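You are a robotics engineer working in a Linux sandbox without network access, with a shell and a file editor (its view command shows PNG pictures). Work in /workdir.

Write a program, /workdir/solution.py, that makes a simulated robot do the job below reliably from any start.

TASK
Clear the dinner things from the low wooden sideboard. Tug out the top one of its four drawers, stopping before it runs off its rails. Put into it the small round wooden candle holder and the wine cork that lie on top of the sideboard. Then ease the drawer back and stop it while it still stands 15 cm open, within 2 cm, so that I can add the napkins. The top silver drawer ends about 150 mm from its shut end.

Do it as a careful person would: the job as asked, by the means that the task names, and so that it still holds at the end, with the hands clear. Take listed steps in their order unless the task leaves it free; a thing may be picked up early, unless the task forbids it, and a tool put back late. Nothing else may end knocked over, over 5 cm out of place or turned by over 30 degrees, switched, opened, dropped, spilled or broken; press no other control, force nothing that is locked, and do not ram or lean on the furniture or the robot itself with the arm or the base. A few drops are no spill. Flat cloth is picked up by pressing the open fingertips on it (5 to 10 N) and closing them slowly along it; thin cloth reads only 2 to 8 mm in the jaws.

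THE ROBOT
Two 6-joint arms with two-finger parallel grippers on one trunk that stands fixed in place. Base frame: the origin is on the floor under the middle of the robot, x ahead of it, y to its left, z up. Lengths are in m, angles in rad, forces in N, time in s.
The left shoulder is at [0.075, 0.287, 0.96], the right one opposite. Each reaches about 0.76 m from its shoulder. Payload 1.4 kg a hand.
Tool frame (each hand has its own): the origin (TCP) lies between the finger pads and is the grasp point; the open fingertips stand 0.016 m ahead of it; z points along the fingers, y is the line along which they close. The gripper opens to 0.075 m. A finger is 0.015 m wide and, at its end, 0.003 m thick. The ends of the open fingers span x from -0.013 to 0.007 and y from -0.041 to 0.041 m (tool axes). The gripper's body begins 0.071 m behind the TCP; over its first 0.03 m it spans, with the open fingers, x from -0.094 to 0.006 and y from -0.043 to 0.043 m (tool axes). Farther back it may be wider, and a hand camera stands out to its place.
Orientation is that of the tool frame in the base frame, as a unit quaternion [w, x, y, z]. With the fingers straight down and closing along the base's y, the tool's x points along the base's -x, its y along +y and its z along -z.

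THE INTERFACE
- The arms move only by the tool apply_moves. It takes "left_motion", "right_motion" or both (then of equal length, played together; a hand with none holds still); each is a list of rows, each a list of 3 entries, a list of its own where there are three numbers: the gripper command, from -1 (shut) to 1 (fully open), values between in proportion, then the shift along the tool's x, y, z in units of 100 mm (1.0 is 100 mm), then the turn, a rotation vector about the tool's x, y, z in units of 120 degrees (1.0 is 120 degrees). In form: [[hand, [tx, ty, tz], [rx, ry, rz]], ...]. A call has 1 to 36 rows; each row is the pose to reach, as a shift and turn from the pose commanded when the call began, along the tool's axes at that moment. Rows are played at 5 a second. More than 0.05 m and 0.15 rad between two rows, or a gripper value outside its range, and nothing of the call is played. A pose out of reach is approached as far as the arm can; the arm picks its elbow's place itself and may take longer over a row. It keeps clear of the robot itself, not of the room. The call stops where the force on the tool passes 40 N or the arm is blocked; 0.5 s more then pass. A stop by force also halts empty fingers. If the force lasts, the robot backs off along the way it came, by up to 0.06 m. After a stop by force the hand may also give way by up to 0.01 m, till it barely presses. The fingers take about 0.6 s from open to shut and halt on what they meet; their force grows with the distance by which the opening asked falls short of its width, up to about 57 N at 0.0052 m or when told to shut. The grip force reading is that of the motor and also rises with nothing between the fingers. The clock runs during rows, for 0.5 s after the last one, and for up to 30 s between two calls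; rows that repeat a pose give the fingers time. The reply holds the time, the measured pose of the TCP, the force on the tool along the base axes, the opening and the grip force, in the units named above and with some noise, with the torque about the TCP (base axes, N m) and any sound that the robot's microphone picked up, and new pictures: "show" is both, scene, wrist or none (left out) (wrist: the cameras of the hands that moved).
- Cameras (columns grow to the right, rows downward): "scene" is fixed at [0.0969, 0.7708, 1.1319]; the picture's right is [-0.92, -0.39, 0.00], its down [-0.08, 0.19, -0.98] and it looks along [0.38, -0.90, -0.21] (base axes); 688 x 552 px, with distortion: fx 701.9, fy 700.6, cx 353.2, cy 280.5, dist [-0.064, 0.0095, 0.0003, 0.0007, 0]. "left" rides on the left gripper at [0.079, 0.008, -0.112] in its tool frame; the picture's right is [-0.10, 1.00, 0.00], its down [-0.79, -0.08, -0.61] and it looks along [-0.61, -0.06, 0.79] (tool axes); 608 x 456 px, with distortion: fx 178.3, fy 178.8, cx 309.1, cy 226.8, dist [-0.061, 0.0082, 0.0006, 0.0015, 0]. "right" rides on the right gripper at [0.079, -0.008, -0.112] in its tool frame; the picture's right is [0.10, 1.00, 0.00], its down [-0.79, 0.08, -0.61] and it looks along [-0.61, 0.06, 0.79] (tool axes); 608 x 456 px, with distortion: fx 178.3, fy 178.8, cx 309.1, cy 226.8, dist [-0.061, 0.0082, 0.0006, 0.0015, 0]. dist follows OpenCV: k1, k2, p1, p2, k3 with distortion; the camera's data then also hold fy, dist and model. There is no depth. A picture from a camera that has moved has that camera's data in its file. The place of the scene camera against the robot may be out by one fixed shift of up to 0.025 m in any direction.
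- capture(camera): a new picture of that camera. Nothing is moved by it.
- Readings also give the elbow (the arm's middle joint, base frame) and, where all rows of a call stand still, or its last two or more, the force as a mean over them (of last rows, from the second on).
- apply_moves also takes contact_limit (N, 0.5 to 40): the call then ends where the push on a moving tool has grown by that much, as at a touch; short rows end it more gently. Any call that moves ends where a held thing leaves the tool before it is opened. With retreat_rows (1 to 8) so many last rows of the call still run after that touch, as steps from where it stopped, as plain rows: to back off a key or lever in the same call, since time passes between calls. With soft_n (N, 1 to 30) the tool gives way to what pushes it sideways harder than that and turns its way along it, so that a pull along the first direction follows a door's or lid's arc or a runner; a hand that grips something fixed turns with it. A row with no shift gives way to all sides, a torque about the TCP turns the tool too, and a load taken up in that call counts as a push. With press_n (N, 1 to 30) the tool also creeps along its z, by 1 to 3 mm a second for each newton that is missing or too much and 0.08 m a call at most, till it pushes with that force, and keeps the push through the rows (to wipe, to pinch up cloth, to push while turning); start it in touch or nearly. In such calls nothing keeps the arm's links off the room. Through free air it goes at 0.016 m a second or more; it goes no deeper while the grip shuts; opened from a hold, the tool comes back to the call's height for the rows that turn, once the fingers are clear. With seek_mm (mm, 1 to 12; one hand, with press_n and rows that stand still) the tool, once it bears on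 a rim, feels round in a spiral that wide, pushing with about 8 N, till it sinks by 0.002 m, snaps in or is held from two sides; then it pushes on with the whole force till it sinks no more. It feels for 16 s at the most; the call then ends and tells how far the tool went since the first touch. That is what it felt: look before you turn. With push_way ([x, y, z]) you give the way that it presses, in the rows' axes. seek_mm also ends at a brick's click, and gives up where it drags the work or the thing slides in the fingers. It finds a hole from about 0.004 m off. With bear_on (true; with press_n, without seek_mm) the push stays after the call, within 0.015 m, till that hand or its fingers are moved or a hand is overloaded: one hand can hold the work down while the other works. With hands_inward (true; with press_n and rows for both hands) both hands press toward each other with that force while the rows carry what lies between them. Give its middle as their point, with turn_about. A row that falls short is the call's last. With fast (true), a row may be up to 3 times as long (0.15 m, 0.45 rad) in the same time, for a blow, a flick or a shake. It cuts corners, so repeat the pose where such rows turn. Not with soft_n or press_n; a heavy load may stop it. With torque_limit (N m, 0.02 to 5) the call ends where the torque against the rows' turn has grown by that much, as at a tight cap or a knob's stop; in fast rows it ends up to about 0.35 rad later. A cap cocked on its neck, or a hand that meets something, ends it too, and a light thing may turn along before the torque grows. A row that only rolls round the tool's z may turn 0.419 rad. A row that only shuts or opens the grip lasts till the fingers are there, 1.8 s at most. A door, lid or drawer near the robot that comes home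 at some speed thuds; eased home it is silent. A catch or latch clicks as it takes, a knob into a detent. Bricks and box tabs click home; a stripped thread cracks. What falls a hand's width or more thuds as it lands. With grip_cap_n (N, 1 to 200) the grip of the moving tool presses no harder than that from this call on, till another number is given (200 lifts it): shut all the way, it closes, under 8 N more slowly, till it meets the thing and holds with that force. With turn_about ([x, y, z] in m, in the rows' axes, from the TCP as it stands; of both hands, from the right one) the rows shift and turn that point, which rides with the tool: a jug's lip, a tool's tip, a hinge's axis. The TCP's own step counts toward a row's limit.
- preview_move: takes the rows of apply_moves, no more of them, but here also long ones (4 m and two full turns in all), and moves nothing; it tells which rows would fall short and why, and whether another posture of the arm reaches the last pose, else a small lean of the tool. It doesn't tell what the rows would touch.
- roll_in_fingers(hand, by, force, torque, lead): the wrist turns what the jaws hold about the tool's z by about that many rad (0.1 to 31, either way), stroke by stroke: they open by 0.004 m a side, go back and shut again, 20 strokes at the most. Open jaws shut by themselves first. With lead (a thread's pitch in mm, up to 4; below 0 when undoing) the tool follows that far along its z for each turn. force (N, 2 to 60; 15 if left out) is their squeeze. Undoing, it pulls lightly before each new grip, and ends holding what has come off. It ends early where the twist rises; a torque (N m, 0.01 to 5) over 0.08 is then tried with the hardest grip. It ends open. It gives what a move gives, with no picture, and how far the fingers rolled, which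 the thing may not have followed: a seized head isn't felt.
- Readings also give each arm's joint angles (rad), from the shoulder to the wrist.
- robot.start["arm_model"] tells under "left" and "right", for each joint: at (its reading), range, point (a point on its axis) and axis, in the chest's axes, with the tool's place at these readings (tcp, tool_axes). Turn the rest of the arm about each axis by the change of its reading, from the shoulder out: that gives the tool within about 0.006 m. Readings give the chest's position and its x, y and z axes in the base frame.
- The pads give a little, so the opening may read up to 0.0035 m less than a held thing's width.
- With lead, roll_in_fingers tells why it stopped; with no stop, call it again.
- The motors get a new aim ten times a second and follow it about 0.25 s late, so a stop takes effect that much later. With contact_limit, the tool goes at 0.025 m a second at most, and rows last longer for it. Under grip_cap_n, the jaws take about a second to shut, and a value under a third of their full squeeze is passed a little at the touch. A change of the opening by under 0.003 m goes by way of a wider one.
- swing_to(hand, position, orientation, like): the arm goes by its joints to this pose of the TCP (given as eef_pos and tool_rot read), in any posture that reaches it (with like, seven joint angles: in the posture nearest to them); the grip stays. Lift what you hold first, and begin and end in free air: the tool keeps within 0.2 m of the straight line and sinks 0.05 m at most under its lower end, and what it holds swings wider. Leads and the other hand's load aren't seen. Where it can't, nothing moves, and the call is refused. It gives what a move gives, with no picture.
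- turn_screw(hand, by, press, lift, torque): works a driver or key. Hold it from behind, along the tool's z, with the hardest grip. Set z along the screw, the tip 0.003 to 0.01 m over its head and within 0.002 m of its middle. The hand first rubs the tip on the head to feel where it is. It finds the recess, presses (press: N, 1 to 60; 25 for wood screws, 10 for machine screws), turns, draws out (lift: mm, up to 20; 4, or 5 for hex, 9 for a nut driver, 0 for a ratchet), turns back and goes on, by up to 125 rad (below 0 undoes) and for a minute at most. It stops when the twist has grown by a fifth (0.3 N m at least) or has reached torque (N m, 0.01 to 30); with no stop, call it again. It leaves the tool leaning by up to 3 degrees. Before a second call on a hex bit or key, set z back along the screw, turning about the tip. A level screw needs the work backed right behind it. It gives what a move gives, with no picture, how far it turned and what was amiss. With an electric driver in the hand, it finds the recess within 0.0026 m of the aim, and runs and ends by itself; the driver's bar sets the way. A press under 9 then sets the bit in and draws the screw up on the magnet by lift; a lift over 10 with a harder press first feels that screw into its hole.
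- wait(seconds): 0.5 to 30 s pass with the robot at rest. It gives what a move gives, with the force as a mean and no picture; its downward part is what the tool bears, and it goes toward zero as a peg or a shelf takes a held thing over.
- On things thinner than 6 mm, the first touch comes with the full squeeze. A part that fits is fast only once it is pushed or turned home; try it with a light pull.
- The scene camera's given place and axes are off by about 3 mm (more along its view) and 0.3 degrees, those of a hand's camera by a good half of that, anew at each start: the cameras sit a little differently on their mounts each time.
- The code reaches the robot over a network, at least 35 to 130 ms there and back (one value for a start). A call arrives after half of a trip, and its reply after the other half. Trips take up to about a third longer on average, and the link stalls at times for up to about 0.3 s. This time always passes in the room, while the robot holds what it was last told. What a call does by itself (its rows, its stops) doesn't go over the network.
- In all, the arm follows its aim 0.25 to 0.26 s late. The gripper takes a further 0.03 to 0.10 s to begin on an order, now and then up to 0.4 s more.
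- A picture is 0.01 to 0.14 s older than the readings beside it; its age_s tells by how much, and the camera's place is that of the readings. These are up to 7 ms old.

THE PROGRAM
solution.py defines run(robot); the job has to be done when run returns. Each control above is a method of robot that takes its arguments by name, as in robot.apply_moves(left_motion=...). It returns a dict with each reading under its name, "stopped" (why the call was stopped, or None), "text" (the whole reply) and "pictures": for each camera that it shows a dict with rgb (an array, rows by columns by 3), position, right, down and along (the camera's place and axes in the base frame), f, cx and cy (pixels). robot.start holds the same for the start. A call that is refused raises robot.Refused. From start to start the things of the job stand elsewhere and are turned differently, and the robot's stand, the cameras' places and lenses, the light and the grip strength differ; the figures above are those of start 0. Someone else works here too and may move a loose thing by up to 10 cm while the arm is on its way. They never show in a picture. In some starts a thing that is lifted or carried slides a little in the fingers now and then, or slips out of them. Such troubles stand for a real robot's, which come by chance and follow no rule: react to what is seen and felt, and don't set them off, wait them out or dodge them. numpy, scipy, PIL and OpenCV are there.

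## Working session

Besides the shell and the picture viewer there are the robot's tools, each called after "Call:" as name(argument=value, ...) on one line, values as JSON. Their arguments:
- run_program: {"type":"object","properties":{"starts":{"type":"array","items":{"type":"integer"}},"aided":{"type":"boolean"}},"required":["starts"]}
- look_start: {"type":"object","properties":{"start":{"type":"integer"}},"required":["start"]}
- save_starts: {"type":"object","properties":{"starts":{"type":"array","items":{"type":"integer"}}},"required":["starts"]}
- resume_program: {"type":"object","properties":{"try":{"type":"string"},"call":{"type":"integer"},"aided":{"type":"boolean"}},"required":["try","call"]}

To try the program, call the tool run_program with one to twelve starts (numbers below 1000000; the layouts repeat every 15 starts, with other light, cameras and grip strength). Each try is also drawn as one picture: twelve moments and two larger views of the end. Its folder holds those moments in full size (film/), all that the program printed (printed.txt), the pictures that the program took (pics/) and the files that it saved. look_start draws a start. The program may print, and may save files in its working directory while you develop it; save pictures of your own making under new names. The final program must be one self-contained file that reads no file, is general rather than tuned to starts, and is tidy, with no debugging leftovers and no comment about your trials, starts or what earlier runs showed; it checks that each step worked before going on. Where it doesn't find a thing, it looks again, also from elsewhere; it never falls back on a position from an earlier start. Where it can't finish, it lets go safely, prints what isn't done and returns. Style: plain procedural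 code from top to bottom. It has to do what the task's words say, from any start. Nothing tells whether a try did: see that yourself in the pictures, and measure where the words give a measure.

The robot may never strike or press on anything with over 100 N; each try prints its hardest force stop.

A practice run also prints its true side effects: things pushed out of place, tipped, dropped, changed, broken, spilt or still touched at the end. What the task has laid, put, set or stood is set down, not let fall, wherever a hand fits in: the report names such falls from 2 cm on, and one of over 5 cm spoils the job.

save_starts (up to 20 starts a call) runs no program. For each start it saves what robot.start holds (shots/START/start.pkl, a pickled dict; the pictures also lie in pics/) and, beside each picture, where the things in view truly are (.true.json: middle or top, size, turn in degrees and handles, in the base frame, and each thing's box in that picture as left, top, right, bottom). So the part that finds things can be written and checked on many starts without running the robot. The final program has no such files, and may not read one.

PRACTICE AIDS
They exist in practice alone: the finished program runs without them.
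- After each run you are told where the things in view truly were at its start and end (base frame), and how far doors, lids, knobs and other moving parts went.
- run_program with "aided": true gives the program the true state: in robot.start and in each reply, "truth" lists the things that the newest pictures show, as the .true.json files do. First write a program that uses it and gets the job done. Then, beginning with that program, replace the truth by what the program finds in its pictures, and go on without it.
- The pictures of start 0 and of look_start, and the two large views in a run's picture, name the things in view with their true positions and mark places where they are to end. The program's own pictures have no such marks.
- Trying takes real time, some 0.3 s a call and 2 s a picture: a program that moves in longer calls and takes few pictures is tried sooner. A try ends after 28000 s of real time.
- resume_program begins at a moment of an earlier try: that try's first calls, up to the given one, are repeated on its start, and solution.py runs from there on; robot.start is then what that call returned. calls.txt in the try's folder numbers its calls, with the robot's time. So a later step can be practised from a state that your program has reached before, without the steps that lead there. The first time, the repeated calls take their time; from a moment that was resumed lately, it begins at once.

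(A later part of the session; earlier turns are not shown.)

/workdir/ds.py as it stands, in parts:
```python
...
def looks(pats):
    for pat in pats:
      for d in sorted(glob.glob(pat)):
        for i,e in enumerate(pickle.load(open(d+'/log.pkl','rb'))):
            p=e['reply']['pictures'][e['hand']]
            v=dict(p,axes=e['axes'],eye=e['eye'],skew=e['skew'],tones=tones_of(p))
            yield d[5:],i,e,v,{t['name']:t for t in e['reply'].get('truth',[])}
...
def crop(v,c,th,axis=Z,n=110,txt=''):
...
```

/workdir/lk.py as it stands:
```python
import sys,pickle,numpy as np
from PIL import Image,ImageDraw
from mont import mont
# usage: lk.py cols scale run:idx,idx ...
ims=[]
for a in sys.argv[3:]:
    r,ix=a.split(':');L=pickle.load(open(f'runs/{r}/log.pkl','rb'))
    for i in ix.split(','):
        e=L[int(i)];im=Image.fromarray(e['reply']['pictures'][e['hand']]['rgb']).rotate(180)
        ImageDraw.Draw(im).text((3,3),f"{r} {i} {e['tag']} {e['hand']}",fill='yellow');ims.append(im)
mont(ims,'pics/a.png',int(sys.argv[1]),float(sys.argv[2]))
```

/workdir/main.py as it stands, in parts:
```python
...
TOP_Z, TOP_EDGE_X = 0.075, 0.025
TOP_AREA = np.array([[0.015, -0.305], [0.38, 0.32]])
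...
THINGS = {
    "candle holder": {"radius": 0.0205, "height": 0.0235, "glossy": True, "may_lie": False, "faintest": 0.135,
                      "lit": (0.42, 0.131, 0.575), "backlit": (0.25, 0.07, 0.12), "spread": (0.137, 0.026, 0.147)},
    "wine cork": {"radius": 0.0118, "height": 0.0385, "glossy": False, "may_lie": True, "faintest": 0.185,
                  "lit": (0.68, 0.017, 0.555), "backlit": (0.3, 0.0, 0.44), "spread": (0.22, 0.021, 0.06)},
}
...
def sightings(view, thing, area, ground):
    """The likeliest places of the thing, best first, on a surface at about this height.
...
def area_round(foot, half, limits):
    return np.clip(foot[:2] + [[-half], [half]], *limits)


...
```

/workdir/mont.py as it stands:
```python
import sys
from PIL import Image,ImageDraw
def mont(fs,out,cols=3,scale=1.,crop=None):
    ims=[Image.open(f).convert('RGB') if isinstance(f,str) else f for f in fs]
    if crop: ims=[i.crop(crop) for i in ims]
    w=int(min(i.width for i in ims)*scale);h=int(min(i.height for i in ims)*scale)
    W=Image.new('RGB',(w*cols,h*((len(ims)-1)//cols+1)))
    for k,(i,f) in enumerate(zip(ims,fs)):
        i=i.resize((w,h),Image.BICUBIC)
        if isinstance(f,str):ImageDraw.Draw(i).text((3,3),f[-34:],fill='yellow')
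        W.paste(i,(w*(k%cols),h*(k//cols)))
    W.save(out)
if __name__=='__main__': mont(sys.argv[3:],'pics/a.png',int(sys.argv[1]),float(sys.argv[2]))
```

```bash
cd /workdir && for s in 62 66; do echo == $s; grep -E "^(seen|plan|touch|release)|!!" runs/012_start$s/log.txt | awk '!/survey/ || $7>0.9' | tail -n +12 | cut -c1-150 | head -70; done
```

```text
== 62
seen survey right 2.22 wine cork 1.339 [0.772 0.084 0.826] lying [0.815 0.58  0.   ] true [0.753 0.069 0.845] 0
plan left candle holder cost 1.5 swing 0 tilt 62 roll 0 tip 0.009 past 0.014 cam 0.072 spare 0.012
plan right candle holder cost 0.0 swing 0 tilt 46 roll 0 tip 0.009 past 0.014 cam 0.084 spare 0.012
plan left wine cork cost 7.2 swing 10 tilt 68 roll -5 tip 0.013 past 0.010 cam 0.012 spare 0.007
plan right wine cork cost 259.9 swing -5 tilt 80 roll 20 tip 0.025 past 0.003 cam 0.005 spare -0.011
seen close right candle holder 1.98 [ 0.663 -0.075  0.819]  true [ 0.668 -0.071  0.838] 0
seen close right wine cork 1.852 [0.758 0.072 0.815] lying [0.698 0.716 0.   ] true [0.753 0.069 0.845] 0
plan right candle holder cost 0.0 swing 0 tilt 46 roll 0 tip 0.009 past 0.014 cam 0.088 spare 0.016
seen close right candle holder 3.237 [ 0.67  -0.072  0.818]  true [ 0.668 -0.071  0.838] 0
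plan right candle holder cost 0.0 swing 0 tilt 46 roll 0 tip 0.009 past 0.014 cam 0.081 spare 0.009
   53.0 r [ 0.523 -0.059  0.85 ] lag [-5  2 -7] F [ 2.8  2.  -1.1] w 0.06 !!  heard: thud
seen survey left 0.70 candle holder 1.0 [ 0.673 -0.143  0.826]  true [ 0.52  -0.069  0.705] 0
seen survey right 0.12 candle holder 0.932 [ 0.669 -0.308  0.841]  true [ 0.52  -0.069  0.705] 0
seen survey right 1.03 candle holder 0.912 [ 0.661 -0.179  0.819]  true [ 0.52  -0.069  0.705] 0
seen survey left 2.00 wine cork 2.408 [0.754 0.076 0.819]  true [0.753 0.069 0.845] 0
seen survey left 2.00 wine cork 2.399 [0.754 0.076 0.819]  true [0.753 0.069 0.845] 0
seen survey left 2.00 wine cork 2.314 [0.751 0.077 0.819]  true [0.753 0.069 0.845] 0
seen survey right 2.41 wine cork 2.005 [0.749 0.058 0.823]  true [0.753 0.069 0.845] 0
seen survey right 2.41 wine cork 1.998 [0.751 0.06  0.822]  true [0.753 0.069 0.845] 0
seen survey right 2.41 wine cork 1.358 [0.759 0.075 0.816]  true [0.753 0.069 0.845] 0
seen survey right 0.00 candle holder 1.118 [ 0.683 -0.297  0.822]  true [ 0.52  -0.069  0.705] 0
seen survey right 0.00 candle holder 0.912 [ 0.686 -0.288  0.82 ]  true [ 0.52  -0.069  0.705] 0
seen survey left 0.59 wine cork 1.572 [0.697 0.094 0.816]  true [0.753 0.069 0.845] 0
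seen survey left 0.56 wine cork 1.567 [0.697 0.094 0.816]  true [0.753 0.069 0.845] 0
seen survey left 0.45 wine cork 1.463 [0.693 0.097 0.818] lying [-0.913  0.407  0.   ] true [0.753 0.069 0.845] 0
seen survey right 0.51 wine cork 1.669 [0.708 0.035 0.814]  true [0.753 0.069 0.845] 0
seen survey right 0.51 wine cork 1.639 [0.693 0.023 0.819]  true [0.753 0.069 0.845] 0
seen survey right 0.50 wine cork 1.635 [0.692 0.023 0.819]  true [0.753 0.069 0.845] 0
seen survey left 0.24 candle holder 1.144 [0.622 0.264 0.819]  true [ 0.52  -0.069  0.705] 0
seen survey left 0.17 candle holder 1.054 [0.624 0.271 0.822]  true [ 0.52  -0.069  0.705] 0
seen survey right 0.67 candle holder 2.01 [0.653 0.204 0.82 ]  true [ 0.52  -0.069  0.705] 0
seen survey right 0.07 candle holder 0.91 [ 0.659 -0.264  0.818]  true [ 0.52  -0.069  0.705] 0
seen survey left 0.38 wine cork 1.0 [0.849 0.043 0.817] lying [-0.956  0.295  0.   ] true [0.753 0.069 0.845] 0
seen survey right 0.14 wine cork 2.246 [0.891 0.156 0.822]  true [0.753 0.069 0.845] 0
seen survey right 0.00 wine cork 2.152 [0.918 0.186 0.823]  true [0.753 0.069 0.845] 0
seen survey right 0.00 wine cork 2.087 [0.925 0.192 0.822]  true [0.753 0.069 0.845] 0
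plan left wine cork cost 4.6 swing 10 tilt 66 roll -5 tip 0.013 past 0.014 cam 0.011 spare 0.007
plan right wine cork cost 250.3 swing -5 tilt 80 roll 20 tip 0.025 past 0.003 cam 0.007 spare -0.008
plan left candle holder cost 0.0 swing 0 tilt 44 roll 0 tip 0.009 past 0.014 cam 0.107 spare 0.062
plan right candle holder cost 129.4 swing 0 tilt 80 roll 5 tip 0.013 past 0.003 cam 0.074 spare -0.001
seen close left wine cork 2.353 [0.757 0.074 0.815]  true [0.753 0.069 0.845] 0
seen close left candle holder 0.432 [0.624 0.214 0.825]  true [ 0.52  -0.069  0.705] 0
seen survey left 0.92 candle holder 1.066 [ 0.679 -0.159  0.817]  true [ 0.52  -0.069  0.705] 0
seen survey right 0.16 candle holder 1.144 [ 0.666 -0.309  0.838]  true [ 0.52  -0.069  0.705] 0
seen survey right 1.07 candle holder 0.926 [ 0.659 -0.174  0.82 ]  true [ 0.52  -0.069  0.705] 0
seen survey left 2.08 wine cork 2.261 [0.757 0.072 0.818]  true [0.753 0.069 0.845] 0
seen survey left 2.08 wine cork 1.977 [0.746 0.076 0.82 ]  true [0.753 0.069 0.845] 0
seen survey left 2.07 wine cork 1.589 [0.769 0.068 0.819]  true [0.753 0.069 0.845] 0
seen survey right 2.27 wine cork 2.078 [0.747 0.06  0.822]  true [0.753 0.069 0.845] 0
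seen survey right 2.26 wine cork 2.072 [0.746 0.059 0.822]  true [0.753 0.069 0.845] 0
seen survey right 2.26 wine cork 2.047 [0.743 0.058 0.823]  true [0.753 0.069 0.845] 0
seen survey right 0.00 candle holder 1.261 [ 0.686 -0.299  0.822]  true [ 0.52  -0.069  0.705] 0
seen survey right 0.19 candle holder 1.123 [0.86  0.32  0.824]  true [ 0.52  -0.069  0.705] 0
seen survey left 0.69 wine cork 1.569 [0.7   0.091 0.818]  true [0.753 0.069 0.845] 0
seen survey left 0.74 wine cork 1.569 [0.7   0.091 0.818]  true [0.753 0.069 0.845] 0
seen survey left 1.19 wine cork 1.542 [0.713 0.088 0.811] lying [-0.961  0.275  0.   ] true [0.753 0.069 0.845] 0
seen survey right 0.48 wine cork 1.666 [0.709 0.033 0.813]  true [0.753 0.069 0.845] 0
seen survey right 0.49 wine cork 1.605 [0.693 0.022 0.821]  true [0.753 0.069 0.845] 0
seen survey right 0.49 wine cork 1.597 [0.693 0.022 0.821]  true [0.753 0.069 0.845] 0
seen survey left 1.15 candle holder 1.105 [0.685 0.275 0.819]  true [ 0.52  -0.069  0.705] 0
seen survey left 1.24 candle holder 1.1 [0.674 0.272 0.821]  true [ 0.52  -0.069  0.705] 0
seen survey right 0.56 candle holder 1.857 [0.639 0.185 0.818]  true [ 0.52  -0.069  0.705] 0
seen survey right 0.53 candle holder 1.852 [0.639 0.186 0.818]  true [ 0.52  -0.069  0.705] 0
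seen survey right 0.44 wine cork 2.089 [0.85  0.127 0.823]  true [0.753 0.069 0.845] 0
seen survey right 0.45 wine cork 2.088 [0.852 0.129 0.823]  true [0.753 0.069 0.845] 0
seen survey right 0.45 wine cork 2.034 [0.852 0.127 0.823]  true [0.753 0.069 0.845] 0
plan left wine cork cost 7.0 swing 15 tilt 68 roll -5 tip 0.013 past 0.010 cam 0.013 spare 0.006
plan right wine cork cost 258.3 swing -5 tilt 80 roll 20 tip 0.025 past 0.003 cam 0.004 spare -0.010
plan left candle holder cost 0.0 swing 0 tilt 44 roll 0 tip 0.009 past 0.014 cam 0.090 spare 0.042
plan right candle holder cost 524.3 swing 0 tilt 80 roll 5 tip 0.013 past 0.003 cam 0.049 spare -0.058
== 66
seen survey right 1.12 wine cork 1.417 [0.701 0.115 0.823]  true [0.71  0.14  0.845] 0
plan left candle holder cost 0.9 swing 0 tilt 58 roll 0 tip 0.009 past 0.014 cam 0.041 spare 0.007
plan right candle holder cost 1.8 swing 0 tilt 64 roll 0 tip 0.009 past 0.014 cam 0.041 spare 0.008
plan left wine cork cost 0.0 swing 0 tilt 46 roll 0 tip 0.013 past 0.014 cam 0.053 spare 0.010
plan right wine cork cost 129.0 swing -5 tilt 80 roll 20 tip 0.025 past 0.006 cam 0.050 spare -0.004
seen close left candle holder 2.814 [0.722 0.005 0.833]  true [0.721 0.013 0.838] 0
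seen close left wine cork 1.87 [0.705 0.131 0.835]  true [0.71  0.14  0.845] 0
plan left candle holder cost 2.0 swing 0 tilt 62 roll 0 tip 0.009 past 0.014 cam 0.026 spare 0.009
seen close left candle holder 3.61 [0.718 0.006 0.835]  true [0.721 0.013 0.838] 0
plan left candle holder cost 1.5 swing 0 tilt 62 roll 0 tip 0.009 past 0.014 cam 0.030 spare 0.012
   50.6 l [0.528 0.05  0.863] lag [ 0 -1 -7] F [ 0.5 -0.5  0.2] w 0.06 !!  heard: thud
seen survey left 0.84 candle holder 0.943 [ 0.681 -0.162  0.831]  true [0.519 0.22  0.706] 174
seen survey right 0.18 candle holder 1.272 [ 0.674 -0.314  0.834]  true [0.519 0.22  0.706] 174
seen survey left 1.68 wine cork 1.076 [0.72  0.136 0.828]  true [0.71  0.14  0.845] 0
seen survey left 1.68 wine cork 1.075 [0.721 0.135 0.828]  true [0.71  0.14  0.845] 0
seen survey right 1.08 wine cork 1.671 [0.711 0.125 0.822]  true [0.71  0.14  0.845] 0
seen survey right 1.07 wine cork 1.64 [0.733 0.153 0.824] lying [0.712 0.702 0.   ] true [0.71  0.14  0.845] 0
seen survey right 1.08 wine cork 1.636 [0.731 0.151 0.825] lying [0.699 0.715 0.   ] true [0.71  0.14  0.845] 0
seen survey left 0.00 candle holder 0.902 [0.648 0.199 0.835]  true [0.519 0.22  0.706] 174
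seen survey right 0.00 candle holder 1.113 [ 0.66  -0.273  0.83 ]  true [0.519 0.22  0.706] 174
seen survey right 0.00 candle holder 1.041 [ 0.671 -0.284  0.828]  true [0.519 0.22  0.706] 174
seen survey left 0.40 wine cork 1.521 [0.708 0.13  0.833]  true [0.71  0.14  0.845] 0
seen survey left 0.40 wine cork 1.516 [0.709 0.13  0.833]  true [0.71  0.14  0.845] 0
seen survey left 0.25 wine cork 1.113 [0.713 0.131 0.841] lying [ 1.   -0.03  0.  ] true [0.71  0.14  0.845] 0
seen survey right 0.14 wine cork 1.076 [0.65  0.06  0.819] lying [0.559 0.829 0.   ] true [0.71  0.14  0.845] 0
seen survey right 0.15 wine cork 1.011 [0.662 0.08  0.799]  true [0.71  0.14  0.845] 0
seen survey right 0.08 candle holder 1.462 [ 0.802 -0.042  0.824]  true [0.519 0.22  0.706] 174
seen survey right 0.14 candle holder 1.402 [ 0.804 -0.025  0.821]  true [0.519 0.22  0.706] 174
seen survey right 0.01 candle holder 1.347 [0.798 0.263 0.823]  true [0.519 0.22  0.706] 174
seen survey left 0.02 wine cork 0.979 [0.707 0.136 0.832]  true [0.71  0.14  0.845] 0
seen drawer left candle holder 1.186 [ 0.589 -0.102  0.699]  true [0.519 0.22  0.706] 174
seen drawer right candle holder 0.84 [ 0.568 -0.06   0.689]  true [0.519 0.22  0.706] 174
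plan left wine cork cost 0.1 swing 0 tilt 48 roll 0 tip 0.013 past 0.014 cam 0.050 spare 0.013
plan right wine cork cost 251.5 swing 0 tilt 80 roll -10 tip 0.017 past 0.003 cam 0.017 spare -0.012
seen close left wine cork 1.28 [0.708 0.131 0.833]  true [0.71  0.14  0.845] 0
plan left wine cork cost 0.1 swing 0 tilt 48 roll 0 tip 0.013 past 0.014 cam 0.050 spare 0.013
seen close left wine cork 2.313 [0.715 0.13  0.833]  true [0.71  0.14  0.845] 0
plan left wine cork cost 0.1 swing 0 tilt 48 roll 0 tip 0.013 past 0.014 cam 0.043 spare 0.007
seen survey left 0.81 candle holder 1.063 [0.634 0.19  0.829]  true [0.519 0.22  0.706] 174
seen survey left 0.80 candle holder 0.945 [0.627 0.192 0.836]  true [0.519 0.22  0.706] 174
seen survey right 0.14 candle holder 1.242 [ 0.675 -0.314  0.835]  true [0.519 0.22  0.706] 174
seen survey left 2.10 wine cork 1.961 [0.643 0.16  0.833]  true [0.642 0.165 0.845] 0
seen survey left 2.10 wine cork 1.94 [0.643 0.16  0.834]  true [0.642 0.165 0.845] 0
seen survey left 2.10 wine cork 1.907 [0.641 0.16  0.833]  true [0.642 0.165 0.845] 0
seen survey right 1.98 wine cork 2.107 [0.644 0.154 0.824]  true [0.642 0.165 0.845] 0
seen survey right 1.97 wine cork 2.098 [0.644 0.155 0.823]  true [0.642 0.165 0.845] 0
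seen survey right 1.97 wine cork 1.831 [0.643 0.149 0.819]  true [0.642 0.165 0.845] 0
seen survey left 0.00 candle holder 1.121 [0.639 0.187 0.834]  true [0.519 0.22  0.706] 174
seen survey left 0.00 candle holder 1.0 [0.651 0.19  0.836]  true [0.519 0.22  0.706] 174
seen survey left 0.00 candle holder 0.989 [0.627 0.183 0.838]  true [0.519 0.22  0.706] 174
seen survey right 0.00 candle holder 1.193 [ 0.676 -0.291  0.821]  true [0.519 0.22  0.706] 174
seen survey right 0.00 candle holder 1.048 [ 0.679 -0.292  0.824]  true [0.519 0.22  0.706] 174
seen survey left 0.00 wine cork 2.155 [0.644 0.156 0.834]  true [0.642 0.165 0.845] 0
seen survey left 0.00 wine cork 1.502 [0.651 0.158 0.836] lying [0.961 0.275 0.   ] true [0.642 0.165 0.845] 0
seen survey left 0.00 wine cork 1.427 [0.624 0.15  0.849]  true [0.642 0.165 0.845] 0
seen survey right 0.10 candle holder 1.769 [0.723 0.283 0.823]  true [0.519 0.22  0.706] 174
seen survey right 0.11 candle holder 1.768 [0.722 0.282 0.823]  true [0.519 0.22  0.706] 174
seen survey right 0.22 candle holder 1.148 [ 0.644 -0.313  0.827]  true [0.519 0.22  0.706] 174
seen survey left 0.37 wine cork 1.664 [0.641 0.16  0.831]  true [0.642 0.165 0.845] 0
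seen survey left 0.37 wine cork 1.489 [0.64  0.161 0.833]  true [0.642 0.165 0.845] 0
seen survey left 0.38 wine cork 1.335 [0.632 0.162 0.834]  true [0.642 0.165 0.845] 0
seen survey right 0.09 wine cork 1.096 [0.792 0.314 0.84 ]  true [0.642 0.165 0.845] 0
seen drawer left candle holder 0.768 [ 0.584 -0.104  0.699]  true [0.519 0.22  0.706] 174
seen drawer right candle holder 1.013 [ 0.563 -0.012  0.686]  true [0.519 0.22  0.706] 174
plan left wine cork cost 0.0 swing 0 tilt 44 roll 0 tip 0.013 past 0.014 cam 0.114 spare 0.069
plan right wine cork cost 5.1 swing 0 tilt 78 roll 0 tip 0.013 past 0.014 cam 0.078 spare 0.009
seen close left wine cork 1.547 [0.639 0.158 0.834]  true [0.642 0.165 0.845] 0
plan left wine cork cost 0.0 swing 0 tilt 44 roll 0 tip 0.013 past 0.014 cam 0.116 spare 0.069
seen close left wine cork 1.808 [0.643 0.156 0.831]  true [0.642 0.165 0.845] 0
plan left wine cork cost 0.0 swing 0 tilt 44 roll 0 tip 0.013 past 0.014 cam 0.112 spare 0.066
```

```bash
cd /workdir && for s in 72; do echo == $s; grep -E "^(seen|plan|touch|release|look)|!!" runs/012_start$s/log.txt | awk '!/survey/ || $7>0.9' | tail -n +30 | cut -c1-170 | head -70; done; grep -h "seen drawer" runs/012*/log.txt | cut -c1-150
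```

```text
== 72
look 10 survey right [-3.3 -1.8  0.9]
seen survey left 0.45 candle holder 1.103 [0.641 0.162 0.818]  true [ 0.528 -0.116  0.704] 180
seen survey left 0.40 candle holder 1.004 [0.66  0.166 0.816]  true [ 0.528 -0.116  0.704] 180
seen survey left 0.85 candle holder 0.979 [ 0.681 -0.226  0.822]  true [ 0.528 -0.116  0.704] 180
seen survey right 0.01 candle holder 1.11 [0.837 0.276 0.837]  true [ 0.528 -0.116  0.704] 180
seen survey right 0.29 candle holder 0.952 [ 0.677 -0.352  0.84 ]  true [ 0.528 -0.116  0.704] 180
seen survey left 1.90 wine cork 2.029 [0.774 0.004 0.823]  true [0.754 0.013 0.845] 0
seen survey left 1.90 wine cork 2.021 [0.775 0.003 0.823]  true [0.754 0.013 0.845] 0
seen survey left 1.90 wine cork 1.998 [0.776 0.003 0.823]  true [0.754 0.013 0.845] 0
seen survey right 2.02 wine cork 1.901 [0.754 0.01  0.83 ]  true [0.754 0.013 0.845] 0
seen survey right 2.02 wine cork 1.597 [0.762 0.025 0.825]  true [0.754 0.013 0.845] 0
seen survey right 2.02 wine cork 1.596 [0.762 0.025 0.825]  true [0.754 0.013 0.845] 0
look 12 survey right [-3.3 -1.   1. ]
seen survey left 0.96 candle holder 1.245 [ 0.781 -0.03   0.816]  true [ 0.528 -0.116  0.704] 180
seen survey left 0.00 candle holder 1.193 [0.649 0.164 0.821]  true [ 0.528 -0.116  0.704] 180
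seen survey left 0.00 candle holder 0.953 [0.659 0.166 0.827]  true [ 0.528 -0.116  0.704] 180
seen survey right 0.00 candle holder 1.211 [ 0.738 -0.352  0.831]  true [ 0.528 -0.116  0.704] 180
seen survey right 1.17 candle holder 1.016 [ 0.746 -0.022  0.825]  true [ 0.528 -0.116  0.704] 180
seen survey right 0.00 candle holder 1.014 [ 0.663 -0.21   0.832]  true [ 0.528 -0.116  0.704] 180
seen survey left 1.80 wine cork 2.12 [0.775 0.006 0.827]  true [0.754 0.013 0.845] 0
seen survey left 1.82 wine cork 2.12 [0.776 0.006 0.826]  true [0.754 0.013 0.845] 0
seen survey left 1.79 wine cork 2.119 [0.776 0.006 0.826]  true [0.754 0.013 0.845] 0
seen survey right 2.12 wine cork 1.797 [0.756 0.014 0.832]  true [0.754 0.013 0.845] 0
seen survey right 2.12 wine cork 1.759 [0.752 0.011 0.827]  true [0.754 0.013 0.845] 0
seen survey right 2.12 wine cork 1.748 [0.749 0.008 0.829]  true [0.754 0.013 0.845] 0
plan left wine cork cost 183.3 swing 10 tilt 78 roll -20 tip 0.025 past 0.003 cam -0.006 spare 0.001
plan right wine cork cost 191.9 swing -10 tilt 80 roll 20 tip 0.029 past 0.003 cam -0.009 spare 0.000
plan left candle holder cost 466.4 swing 10 tilt 80 roll -5 tip 0.013 past 0.003 cam -0.020 spare -0.019
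plan right candle holder cost 202.6 swing -10 tilt 78 roll 5 tip 0.013 past 0.003 cam -0.015 spare 0.002
touch left wine cork cost 3.4 swing -15 tilt 68 roll 90 past 0.0 spare 0.006
touch right wine cork cost 4.6 swing 15 tilt 70 roll -90 past 0.0 spare 0.005
touch left candle holder cost 14.8 swing -15 tilt 70 roll 90 past -0.6 spare 0.001
touch right candle holder cost 2.6 swing 15 tilt 66 roll -90 past 0.0 spare 0.007
look 13 still_there right [-3.2 -1.8 -0.6]
seen close right candle holder 0.804 [ 0.759 -0.022  0.826]  true [ 0.528 -0.116  0.704] 180
look 15 survey right [-3.2 -1.9  1.2]
seen survey left 0.80 candle holder 1.202 [ 0.678 -0.215  0.823]  true [ 0.528 -0.116  0.704] 180
seen survey left 0.37 candle holder 1.132 [0.634 0.165 0.826]  true [ 0.528 -0.116  0.704] 180
seen survey left 0.60 candle holder 0.951 [0.631 0.162 0.826]  true [ 0.528 -0.116  0.704] 180
seen survey right 0.01 candle holder 1.32 [0.823 0.276 0.839]  true [ 0.528 -0.116  0.704] 180
seen survey right 0.49 candle holder 0.944 [ 0.681 -0.352  0.847]  true [ 0.528 -0.116  0.704] 180
seen survey left 2.00 wine cork 1.95 [0.771 0.008 0.823]  true [0.754 0.013 0.845] 0
seen survey left 1.99 wine cork 1.949 [0.771 0.008 0.823]  true [0.754 0.013 0.845] 0
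seen survey left 1.99 wine cork 1.93 [0.771 0.008 0.823]  true [0.754 0.013 0.845] 0
seen survey right 1.95 wine cork 1.994 [0.756 0.014 0.829]  true [0.754 0.013 0.845] 0
seen survey right 1.95 wine cork 1.92 [0.754 0.012 0.828]  true [0.754 0.013 0.845] 0
seen survey right 1.95 wine cork 1.36 [0.775 0.035 0.821]  true [0.754 0.013 0.845] 0
plan left candle holder cost 312.3 swing 0 tilt 80 roll 5 tip 0.013 past 0.003 cam 0.041 spare -0.028
plan right candle holder cost 0.0 swing 0 tilt 44 roll 0 tip 0.009 past 0.014 cam 0.084 spare 0.032
plan left wine cork cost 13.9 swing 10 tilt 74 roll -15 tip 0.021 past 0.010 cam 0.009 spare 0.005
plan right wine cork cost 18.9 swing -10 tilt 76 roll 20 tip 0.025 past 0.010 cam 0.008 spare 0.002
look 16 still_there right [-3.3 -1.6  1.2]
seen close right candle holder 0.76 [ 0.658 -0.341  0.847]  true [ 0.528 -0.116  0.704] 180
look 17 survey left [2.3 0.1 0.9]
look 18 survey right [-3.2 -1.9  1.1]
seen survey left 0.45 candle holder 1.249 [0.635 0.166 0.825]  true [ 0.528 -0.116  0.704] 180
seen survey left 0.77 candle holder 1.202 [ 0.691 -0.218  0.824]  true [ 0.528 -0.116  0.704] 180
seen survey left 0.47 candle holder 1.129 [0.65  0.161 0.826]  true [ 0.528 -0.116  0.704] 180
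seen survey right 0.00 candle holder 1.162 [0.827 0.276 0.84 ]  true [ 0.528 -0.116  0.704] 180
seen survey left 1.98 wine cork 1.979 [0.77  0.009 0.824]  true [0.754 0.013 0.845] 0
seen survey left 1.98 wine cork 1.978 [0.77  0.009 0.824]  true [0.754 0.013 0.845] 0
seen survey left 1.98 wine cork 1.706 [0.755 0.016 0.826]  true [0.754 0.013 0.845] 0
seen survey right 1.98 wine cork 1.978 [0.751 0.013 0.829]  true [0.754 0.013 0.845] 0
seen survey right 1.98 wine cork 1.468 [0.758 0.027 0.825]  true [0.754 0.013 0.845] 0
seen survey right 1.98 wine cork 1.462 [0.758 0.026 0.826]  true [0.754 0.013 0.845] 0
look 20 survey right [-3.1 -1.1  1. ]
seen survey left 0.00 candle holder 1.107 [0.645 0.164 0.817]  true [ 0.528 -0.116  0.704] 180
seen survey left 1.07 candle holder 1.083 [ 0.757 -0.017  0.826]  true [ 0.528 -0.116  0.704] 180
seen survey left 0.00 candle holder 0.994 [0.648 0.165 0.823]  true [ 0.528 -0.116  0.704] 180
seen survey right 0.00 candle holder 1.182 [ 0.729 -0.352  0.83 ]  true [ 0.528 -0.116  0.704] 180
seen drawer left candle holder 3.757 [ 0.381 -0.036  0.697]  true [ 0.381 -0.028  0.706] 7
seen drawer left wine cork 1.97 [0.396 0.037 0.693] lying [-0.429  0.903  0.   ] true [0.394 0.044 0.704] 90
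seen drawer left wine cork 2.031 [0.521 0.011 0.684] lying [-0.271  0.963  0.   ] true [0.516 0.007 0.706] 99
seen drawer left candle holder 3.834 [ 0.473 -0.115  0.696]  true [ 0.475 -0.115  0.705] 0
seen drawer left wine cork 2.556 [ 0.476 -0.064  0.695]  true [ 0.475 -0.062  0.712] 0
seen drawer left candle holder 1.186 [ 0.589 -0.102  0.699]  true [0.519 0.22  0.706] 174
seen drawer right candle holder 0.84 [ 0.568 -0.06   0.689]  true [0.519 0.22  0.706] 174
seen drawer left candle holder 0.768 [ 0.584 -0.104  0.699]  true [0.519 0.22  0.706] 174
seen drawer right candle holder 1.013 [ 0.563 -0.012  0.686]  true [0.519 0.22  0.706] 174
seen drawer left wine cork 2.729 [ 0.528 -0.024  0.699]  true [ 0.527 -0.013  0.712] 0
seen drawer left candle holder 0.784 [ 0.579 -0.04   0.702]  true [0.519 0.22  0.706] 174
seen drawer right candle holder 0.866 [ 0.565 -0.01   0.689]  true [0.519 0.22  0.706] 174
seen drawer left candle holder 4.094 [0.525 0.052 0.696]  true [0.525 0.054 0.707] 7
seen drawer left wine cork 2.289 [ 0.539 -0.123  0.693] lying [0.997 0.079 0.   ] true [ 0.537 -0.116  0.704] 90
seen drawer left candle holder 3.143 [ 0.525 -0.12   0.689]  true [ 0.528 -0.116  0.704] 180
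```

```bash
cd /workdir && grep -v "seen survey" runs/012_start72/log.txt | sed -n '/seen drawer/,$p' | cut -c1-170 | head -75; echo; grep -v "seen survey" runs/012_start66/log.txt | sed -n '/seen close left wine cork 2.313/,$p' | cut -c1-170 | head -14; grep -h "look.*seen_in" runs/012_start66/log.txt
```

```text
seen drawer left candle holder 3.143 [ 0.525 -0.12   0.689]  true [ 0.528 -0.116  0.704] 180
plan left wine cork cost 445.6 swing 10 tilt 78 roll 0 tip 0.008 past 0.003 cam -0.022 spare -0.014
plan right wine cork cost 480.0 swing -10 tilt 80 roll 0 tip 0.008 past 0.003 cam -0.026 spare -0.016
touch left wine cork cost 9.7 swing -15 tilt 70 roll 90 past -0.3 spare 0.001
touch right wine cork cost 14.9 swing 15 tilt 70 roll -90 past -0.3 spare -0.003
   173.2 l [0.761 0.021 0.892] lag [ 0 -2  7] F [-10.5   3.4   1.2] w 0.002  
look 33 still_there left [2.  0.6 0.7]
seen close left wine cork 2.04 [0.758 0.027 0.83 ] lying [0.698 0.716 0.   ] true [0.76  0.015 0.837] 90
   175.1 l [0.724 0.037 0.936] lag [ 0 -1 -8] F [ 5.9 -3.1 -0.8] w 0.002  
plan left wine cork cost 48.1 swing 5 tilt 70 roll 0 tip 0.008 past 0.006 cam 0.005 spare 0.006
plan right wine cork cost 155.2 swing -10 tilt 76 roll 0 tip 0.008 past 0.003 cam 0.004 spare -0.003
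   179.2 l [0.704 0.04  0.9  ] lag [-2 -3  7] F [-7.1  3.3  0.9] w 0.075  
look 34 still_there left [1.7 0.4 0.6]
seen close left wine cork 1.67 [0.778 0.017 0.83 ] lying [-0.534  0.845  0.   ] true [0.76  0.015 0.837] 90
plan left wine cork cost 218.8 swing 5 tilt 78 roll 0 tip 0.008 past 0.003 cam -0.019 spare 0.000
   181.6 l [0.756 0.023 0.902] lag [ 0 -3  8] F [-6.4  2.5  1.4] w 0.075  
look 35 still_there left [1.6 0.4 0.6]
seen close left wine cork 1.244 [ 0.871 -0.048  0.824]  true [0.76  0.015 0.837] 90
   183.8 l [0.721 0.036 0.986] lag [ 3 -2 -8] F [ 7.2 -3.7 -0.3] w 0.075  
plan left wine cork cost 1365.0 swing -5 tilt 80 roll 20 tip 0.029 past 0.003 cam -0.041 spare -0.105
plan right wine cork cost 905.8 swing 5 tilt 80 roll -20 tip 0.029 past 0.003 cam -0.041 spare -0.070
touch left wine cork cost 831.9 swing -15 tilt 70 roll 90 past -0.6 spare -0.094
touch right wine cork cost 424.3 swing 15 tilt 70 roll -90 past -0.6 spare -0.059
   187.8 l [0.301 0.262 1.04 ] lag [3 0 0] F [-0.4 -0.9 -1.5] w 0.075  
   191.7 r [ 0.327 -0.044  0.811] lag [1 2 4] F [-0.2 -0.3  1.4] w 0.04  
look 36 grip_bar right [-2.  -2.3  2.6]
bar [ 0.353 -0.05   0.752] guess [ 0.352 -0.045  0.752] 0.72
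   193.6 r [ 0.339 -0.053  0.772] lag [-2 -1  2] F [-2.2 -1.8  1.1] w 0.04  
   195.4 r [ 0.352 -0.051  0.752] lag [-2 -2  2] F [-3.3 -1.9  1.6] w 0.04  
   197.3 r [ 0.354 -0.05   0.753] lag [-1 -1  2] F [-1.4 -0.8  1.8] w 0.012  
   200.7 r [ 0.451 -0.049  0.749] lag [-12   0  -3] F [-1.9  1.5  2.7] w 0.012  
   202.5 r [ 0.463 -0.05   0.749] lag [-13   0  -4] F [-5.3 -1.5  3.5] w 0.012  
   203.9 r [ 0.462 -0.049  0.749] lag [-1  1  0] F [-0.2  0.2  0.6] w 0.012  
   205.8 r [ 0.462 -0.049  0.749] lag [-1  0  0] F [1.7 1.8 0.1] w 0.04  
   207.2 r [ 0.444 -0.05   0.766] lag [ 2  0 -5] F [ 2.7  2.2 -2.3] w 0.04  
   208.6 r [ 0.383 -0.048  0.834] lag [ 2  1 -4] F [ 2.1  2.5 -1.2] w 0.04  
open by reading 0.151
   212.2 r [ 0.303 -0.258  1.037] lag [ 1  0 -3] F [ 0.2  0.8 -2.1] w 0.04  
   214.1 l [0.3   0.262 1.04 ] lag [2 0 0] F [ 1.3 -0.5  1.6] w 0.004  
   214.1 r [ 0.302 -0.258  1.037] lag [ 0  0 -3] F [-0.3  0.5 -2.1] w 0.004  
look 37 measure_drawer left [ 1.6  0.2 -0.6]
bar [ 0.462 -0.057  0.75 ] guess [ 0.457 -0.054  0.75 ] 0.67
look 38 measure_drawer right [-2.7 -1.7  2.1]
bar [ 0.462 -0.047  0.75 ] guess [ 0.455 -0.046  0.75 ] 0.79
open by sight [0.145 0.143]

seen close left wine cork 2.313 [0.715 0.13  0.833]  true [0.71  0.14  0.845] 0
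plan left wine cork cost 0.1 swing 0 tilt 48 roll 0 tip 0.013 past 0.014 cam 0.043 spare 0.007
   100.9 l [0.718 0.127 0.858] lag [ 1 -1  8] F [-9.6  1.8 -0.7] w 0.075  
   102.9 l [0.719 0.127 0.857] lag [ 2 -2  7] F [ 5.1 -2.   2.1] w 0.021  
   104.7 l [0.655 0.144 0.886] lag [1 0 5] F [1.9 0.  0.9] w 0.021  
   106.5 l [0.653 0.145 0.877] lag [-2  2 -5] F [-3.5  1.3 -1.5] w 0.06  
   108.1 l [0.653 0.145 0.877] lag [-2  1 -5] F [-2.9  0.7 -1.1] w 0.06  
   109.3 l [0.65  0.146 0.911] lag [ 1  1 -1] F [-2.8  0.9 -0.9] w 0.06  
   111.3 l [0.648 0.147 0.907] lag [ 0  2 -5] F [ 2.6 -0.9 -0.2] w 0.0  
   116.1 l [ 0.528 -0.04   0.774] lag [ 4 -1  8] F [-0.5  0.7  1.7] w 0.0  
   118.1 l [ 0.524 -0.037  0.906] lag [  0   2 -12] F [-3.3  2.5 -2.5] w 0.0  
   120.9 l [0.596 0.143 0.953] lag [-1 -2  3] F [-5.1  1.7 -1. ] w 0.004  
   120.9 r [ 0.596 -0.158  0.952] lag [-5 -4  2] F [-6.4 -1.3 -0.4] w 0.004  
look 19 survey left [ 0.6  1.7 -0.1]
look 15 seen_in_drawer left [0.4 1.7 0.4]
look 16 seen_in_drawer right [ 4.1 -5.1 -2.8]
look 25 seen_in_drawer left [0.8 2.2 0.4]
look 26 seen_in_drawer right [ 4.3 -5.1 -2.6]
look 30 seen_in_drawer left [ 0.6  1.8 -0.3]
look 37 seen_in_drawer left [0.6 1.8 0.4]
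look 38 seen_in_drawer right [ 4.4 -4.8 -2.6]
```

```bash
cd /workdir && python lk.py 3 0.8 012_start66:15,16 012_start72:33,34,35,11,12 012_start62:13,14
```

```text
(no output)
```

View /workdir/pics/a.png

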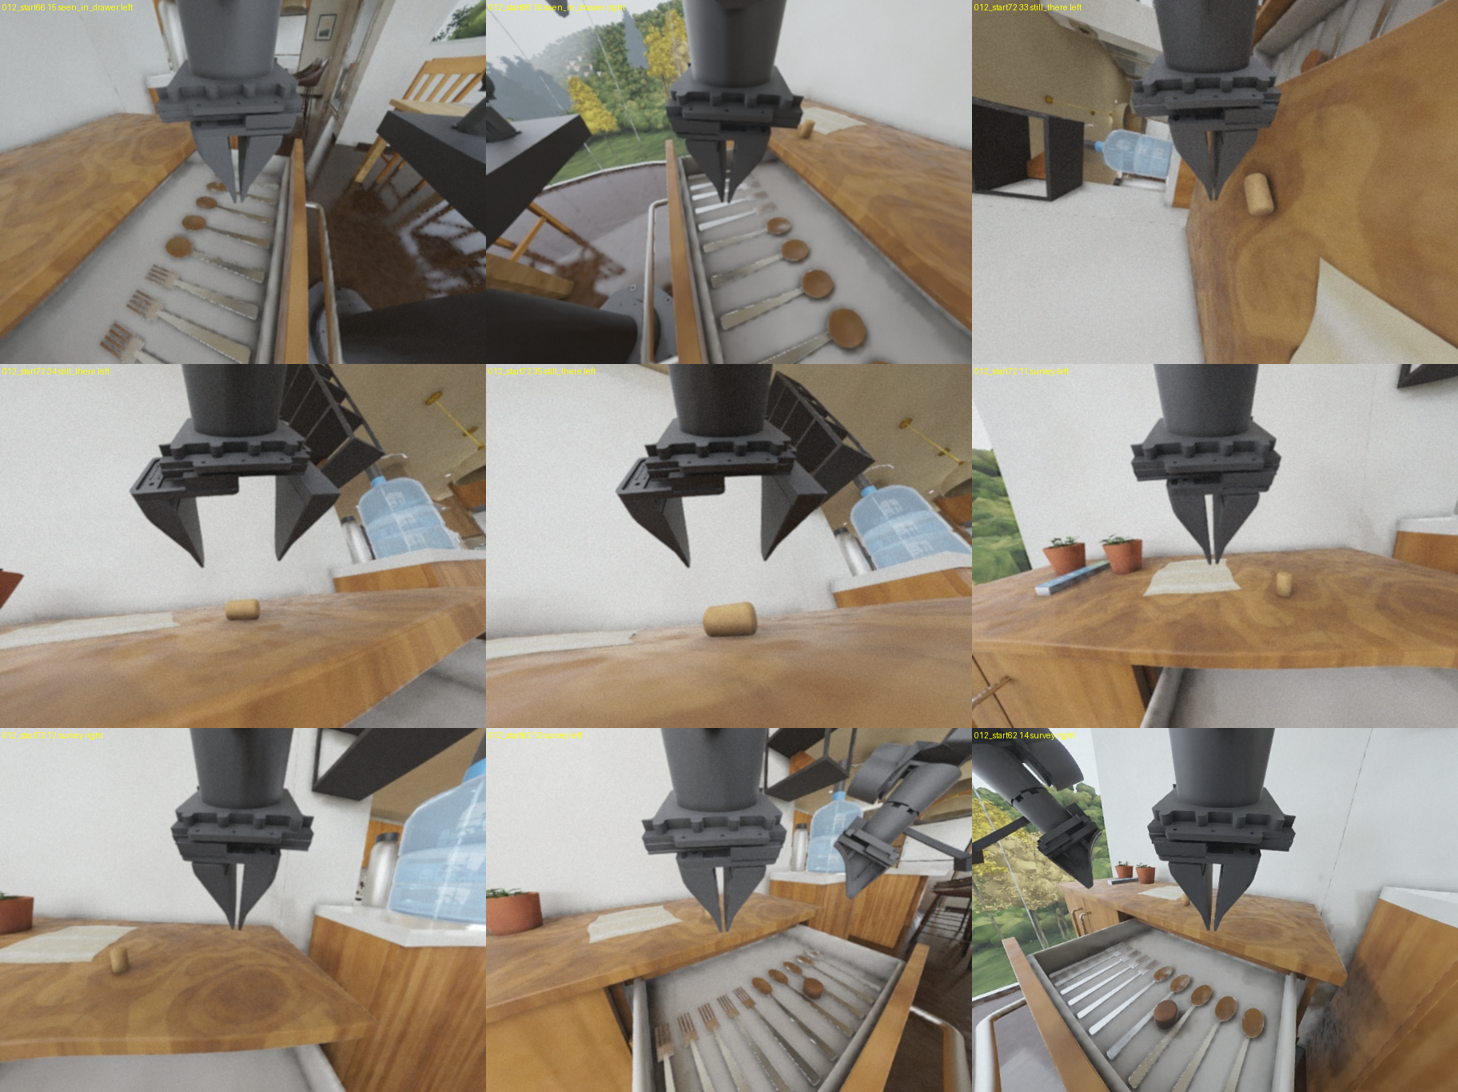

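```bash
cd /workdir && cat > t22.py <<'EOF'
from ds import *
from mont import mont
import sys
ims=[]
for d,i,e,v,T in looks(['runs/012*']):
    if e['tag'] not in('survey','still_there'):continue
    n='wine cork'
    if n not in T or T[n]['centre'][2]<.8:continue
    hand=e['hand'];bar=e['bar'][hand];th=THINGS[n];c=np.array(T[n]['centre'])
    S=sightings(v,th,area_round(c,.13,bar[:2]+TOP_AREA),bar[2]+TOP_Z);s=S[0]
    ly=abs(T[n]['tilt']-90)<20
    err=np.linalg.norm((s['foot']-c)[:2])
    if err>.025 or ly!=s['lying'] or ly:
        t=[q for q in sightings(v,th,area_round(c,.015,bar[:2]+TOP_AREA),bar[2]+TOP_Z) if q['lying']==ly][0]
        print(d,i,e['tag'],hand,'lying' if ly else '','err %.3f'%err,s['lying'],'%.2f'%s['score'],s['foot'],'| near true %.2f'%t['score'],t['foot'],'g %.3f'%(bar[2]+TOP_Z),'eye',v['eye'])
        for q in(s,t):ims.append(crop(v,q['foot']+Z*(th['radius'] if q['lying'] else th['height']/2),th,q['axis'],txt=f'{d[-2:]} {i}'))
mont(ims,'pics/a.png',12,1.0)
EOF
python t22.py
```

```text
012_start61 14 survey right  err 0.036 False 1.71 [0.604 0.035 0.825] | near true 1.76 [0.633 0.055 0.82 ] g 0.825 eye [ 0.275 -0.194  0.98 ]
012_start61 18 survey left lying err 0.004 True 1.77 [0.603 0.075 0.826] | near true 1.77 [0.604 0.075 0.826] g 0.830 eye [0.318 0.206 0.974]
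012_start61 19 survey right lying err 0.031 True 0.88 [0.581 0.052 0.825] | near true 1.02 [0.596 0.066 0.82 ] g 0.825 eye [ 0.312 -0.163  0.984]
012_start61 20 still_there right lying err 0.030 False 1.18 [0.579 0.054 0.825] | near true 0.85 [0.613 0.094 0.825] g 0.825 eye [ 0.461 -0.076  0.914]
012_start61 21 still_there left lying err 0.010 True 1.86 [0.605 0.068 0.825] | near true 1.86 [0.605 0.069 0.825] g 0.830 eye [0.425 0.142 0.926]
012_start61 22 still_there left lying err 0.007 True 1.75 [0.605 0.072 0.826] | near true 1.75 [0.604 0.072 0.826] g 0.830 eye [0.435 0.132 0.916]
012_start61 23 still_there left lying err 0.008 True 1.73 [0.605 0.071 0.826] | near true 1.73 [0.605 0.071 0.826] g 0.830 eye [0.47  0.125 0.879]
012_start62 7 still_there right  err 0.005 True 1.85 [0.757 0.072 0.816] | near true 1.27 [0.756 0.068 0.815] g 0.823 eye [ 0.499 -0.144  0.908]
012_start62 8 still_there right  err 0.023 True 0.50 [0.771 0.083 0.812] | near true 0.30 [0.76  0.073 0.814] g 0.823 eye [ 0.531 -0.131  0.871]
012_start62 11 survey left  err 0.062 False 1.56 [0.696 0.094 0.817] | near true 0.66 [0.736 0.085 0.805] g 0.822 eye [0.502 0.144 0.972]
012_start62 12 survey right  err 0.057 False 1.68 [0.707 0.035 0.814] | near true 1.12 [0.736 0.06  0.799] g 0.823 eye [ 0.501 -0.145  0.961]
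012_start62 13 survey left  err 0.100 True 1.00 [0.85  0.043 0.817] | near true 0.72 [0.745 0.082 0.825] g 0.822 eye [0.43  0.217 0.979]
012_start62 14 survey right  err 0.155 False 2.25 [0.885 0.151 0.825] | near true 0.20 [0.77  0.052 0.804] g 0.823 eye [ 0.428 -0.213  0.987]
012_start62 18 survey left  err 0.057 False 1.56 [0.7   0.091 0.818] | near true 0.85 [0.736 0.083 0.81 ] g 0.822 eye [0.505 0.143 0.97 ]
012_start62 19 survey right  err 0.055 False 1.67 [0.71  0.034 0.812] | near true 1.23 [0.736 0.057 0.8  ] g 0.823 eye [ 0.501 -0.144  0.966]
012_start62 20 survey left  err 0.097 True 0.60 [0.848 0.05  0.822] | near true 0.54 [0.77  0.072 0.829] g 0.822 eye [0.429 0.213 0.987]
012_start62 21 survey right  err 0.114 False 2.03 [0.851 0.127 0.823] | near true 1.26 [0.77  0.065 0.845] g 0.823 eye [ 0.431 -0.212  0.981]
012_start62 25 survey left  err 0.043 True 1.66 [0.714 0.087 0.812] | near true 0.83 [0.736 0.081 0.808] g 0.822 eye [0.505 0.145 0.969]
012_start62 26 survey right  err 0.064 False 1.50 [0.703 0.029 0.813] | near true 1.02 [0.736 0.057 0.8  ] g 0.823 eye [ 0.503 -0.143  0.962]
012_start62 27 survey left  err 0.134 False 0.62 [ 0.778 -0.063  0.822] | near true 0.45 [0.769 0.071 0.818] g 0.822 eye [0.432 0.216 0.985]
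012_start62 28 survey right  err 0.128 False 2.19 [0.859 0.141 0.82 ] | near true 1.47 [0.77  0.066 0.843] g 0.823 eye [ 0.425 -0.213  0.979]
012_start62 32 survey left  err 0.045 True 1.58 [0.712 0.088 0.811] | near true 0.77 [0.736 0.082 0.809] g 0.822 eye [0.506 0.143 0.968]
012_start62 33 survey right  err 0.079 False 1.52 [0.693 0.018 0.818] | near true 0.65 [0.736 0.061 0.806] g 0.823 eye [ 0.503 -0.144  0.957]
012_start62 34 survey left  err 0.106 False 0.64 [ 0.733 -0.035  0.82 ] | near true 0.45 [0.746 0.085 0.827] g 0.822 eye [0.431 0.216 0.98 ]
012_start62 35 survey right  err 0.157 False 2.13 [0.885 0.153 0.828] | near true 0.16 [0.77  0.052 0.812] g 0.823 eye [ 0.428 -0.211  0.992]
012_start62 38 survey left lying err 0.008 True 1.65 [0.72  0.11  0.818] | near true 1.65 [0.72  0.11  0.819] g 0.822 eye [0.466 0.182 0.981]
012_start62 39 survey right lying err 0.010 True 1.77 [0.724 0.11  0.819] | near true 1.77 [0.723 0.109 0.82 ] g 0.823 eye [ 0.463 -0.184  0.978]
012_start62 40 survey left lying err 0.055 True 1.17 [0.665 0.121 0.816] | near true 0.41 [0.734 0.112 0.828] g 0.822 eye [0.506 0.144 0.971]
012_start62 41 survey right lying err 0.069 True 1.39 [0.669 0.054 0.819] | near true 0.88 [0.7   0.09  0.801] g 0.823 eye [ 0.503 -0.143  0.97 ]
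012_start62 42 survey left lying err 0.136 False 1.15 [0.849 0.07  0.829] | near true 0.17 [0.734 0.094 0.843] g 0.822 eye [0.432 0.215 0.992]
012_start62 43 survey right lying err 0.178 True 1.47 [0.849 0.222 0.829] | near true 0.25 [0.734 0.099 0.826] g 0.823 eye [ 0.43  -0.212  0.989]
012_start62 44 still_there left lying err 0.019 True 1.49 [0.735 0.108 0.813] | near true 1.47 [0.734 0.108 0.813] g 0.822 eye [0.54  0.141 0.88 ]
012_start62 45 still_there left lying err 0.019 True 1.80 [0.734 0.11  0.817] | near true 1.82 [0.733 0.108 0.816] g 0.822 eye [0.605 0.169 0.833]
012_start63 14 survey right  err 0.105 False 0.63 [ 0.63  -0.1    0.835] | near true 0.51 [ 0.704 -0.058  0.834] g 0.833 eye [ 0.378 -0.236  0.98 ]
012_start66 12 survey right  err 0.102 True 1.08 [0.649 0.059 0.82 ] | near true 0.07 [0.718 0.157 0.838] g 0.825 eye [ 0.504 -0.147  0.957]
012_start66 14 survey right  err 0.158 True 0.55 [0.842 0.052 0.839] | near true 0.02 [0.727 0.126 0.847] g 0.825 eye [ 0.432 -0.214  0.989]
012_start66 22 survey right  err 0.130 True 0.75 [0.657 0.036 0.82 ] | near true 0.00 [0.609 0.082 0.827] g 0.825 eye [ 0.502 -0.147  0.955]
012_start66 24 survey right  err 0.181 False 0.92 [0.774 0.289 0.848] | near true 0.37 [0.635 0.182 0.843] g 0.825 eye [ 0.431 -0.214  0.99 ]
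012_start67 8 still_there left  err 0.106 False 2.19 [ 0.84  -0.093  0.829] | near true 1.28 [ 0.765 -0.048  0.836] g 0.830 eye [0.545 0.085 0.864]
012_start67 18 survey left lying err 0.008 True 1.61 [0.721 0.008 0.828] | near true 1.61 [0.723 0.006 0.827] g 0.830 eye [0.464 0.182 0.984]
012_start67 19 survey right lying err 0.004 True 1.71 [ 0.728 -0.002  0.825] | near true 1.72 [ 0.727 -0.003  0.826] g 0.831 eye [ 0.463 -0.184  0.983]
012_start67 20 still_there left lying err 0.008 True 1.66 [0.733 0.001 0.826] | near true 1.66 [0.732 0.001 0.826] g 0.830 eye [0.555 0.02  0.858]
012_start67 21 still_there left lying err 0.003 True 1.48 [0.728 0.002 0.827] | near true 1.48 [0.729 0.002 0.826] g 0.830 eye [0.591 0.006 0.841]
012_start72 8 still_there right  err 0.124 False 1.72 [0.848 0.094 0.816] | near true 1.05 [0.748 0.005 0.827] g 0.829 eye [ 0.588 -0.125  0.844]
012_start72 23 survey left lying err 0.017 True 1.37 [0.777 0.015 0.823] | near true 1.41 [0.776 0.014 0.823] g 0.823 eye [0.469 0.154 0.983]
012_start72 24 survey right lying err 0.004 True 1.41 [0.756 0.013 0.827] | near true 1.41 [0.757 0.014 0.827] g 0.829 eye [ 0.465 -0.204  0.982]
012_start72 25 still_there right lying err 0.009 True 1.57 [0.769 0.017 0.822] | near true 1.57 [0.769 0.017 0.822] g 0.829 eye [ 0.508 -0.252  0.918]
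012_start72 26 survey left lying err 0.019 True 1.82 [0.778 0.008 0.821] | near true 1.83 [0.776 0.009 0.822] g 0.823 eye [0.468 0.158 0.983]
012_start72 27 survey right lying err 0.010 False 1.30 [0.764 0.024 0.826] | near true 1.23 [0.757 0.012 0.827] g 0.829 eye [ 0.468 -0.204  0.987]
012_start72 28 survey left lying err 0.027 True 1.81 [0.786 0.009 0.82 ] | near true 1.76 [0.777 0.011 0.824] g 0.823 eye [0.513 0.116 0.983]
012_start72 29 survey right lying err 0.018 False 1.41 [0.772 0.028 0.831] | near true 1.16 [0.752 0.007 0.83 ] g 0.829 eye [ 0.525 -0.16   0.987]
012_start72 30 survey left lying err 0.029 True 1.37 [0.787 0.005 0.821] | near true 1.30 [0.777 0.011 0.825] g 0.823 eye [0.43  0.185 0.974]
012_start72 31 survey right lying err 0.012 True 1.46 [0.75  0.009 0.826] | near true 1.46 [0.75  0.009 0.827] g 0.829 eye [ 0.431 -0.234  0.977]
012_start72 33 still_there left lying err 0.012 True 2.04 [0.758 0.027 0.83 ] | near true 2.04 [0.758 0.026 0.829] g 0.823 eye [0.723 0.146 0.935]
012_start72 34 still_there left lying err 0.009 True 1.63 [0.768 0.018 0.831] | near true 1.67 [0.777 0.017 0.83 ] g 0.823 eye [0.58  0.085 0.863]
012_start72 35 still_there left lying err 0.010 True 1.23 [0.765 0.024 0.831] | near true 1.22 [0.765 0.024 0.831] g 0.823 eye [0.638 0.066 0.846]
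```

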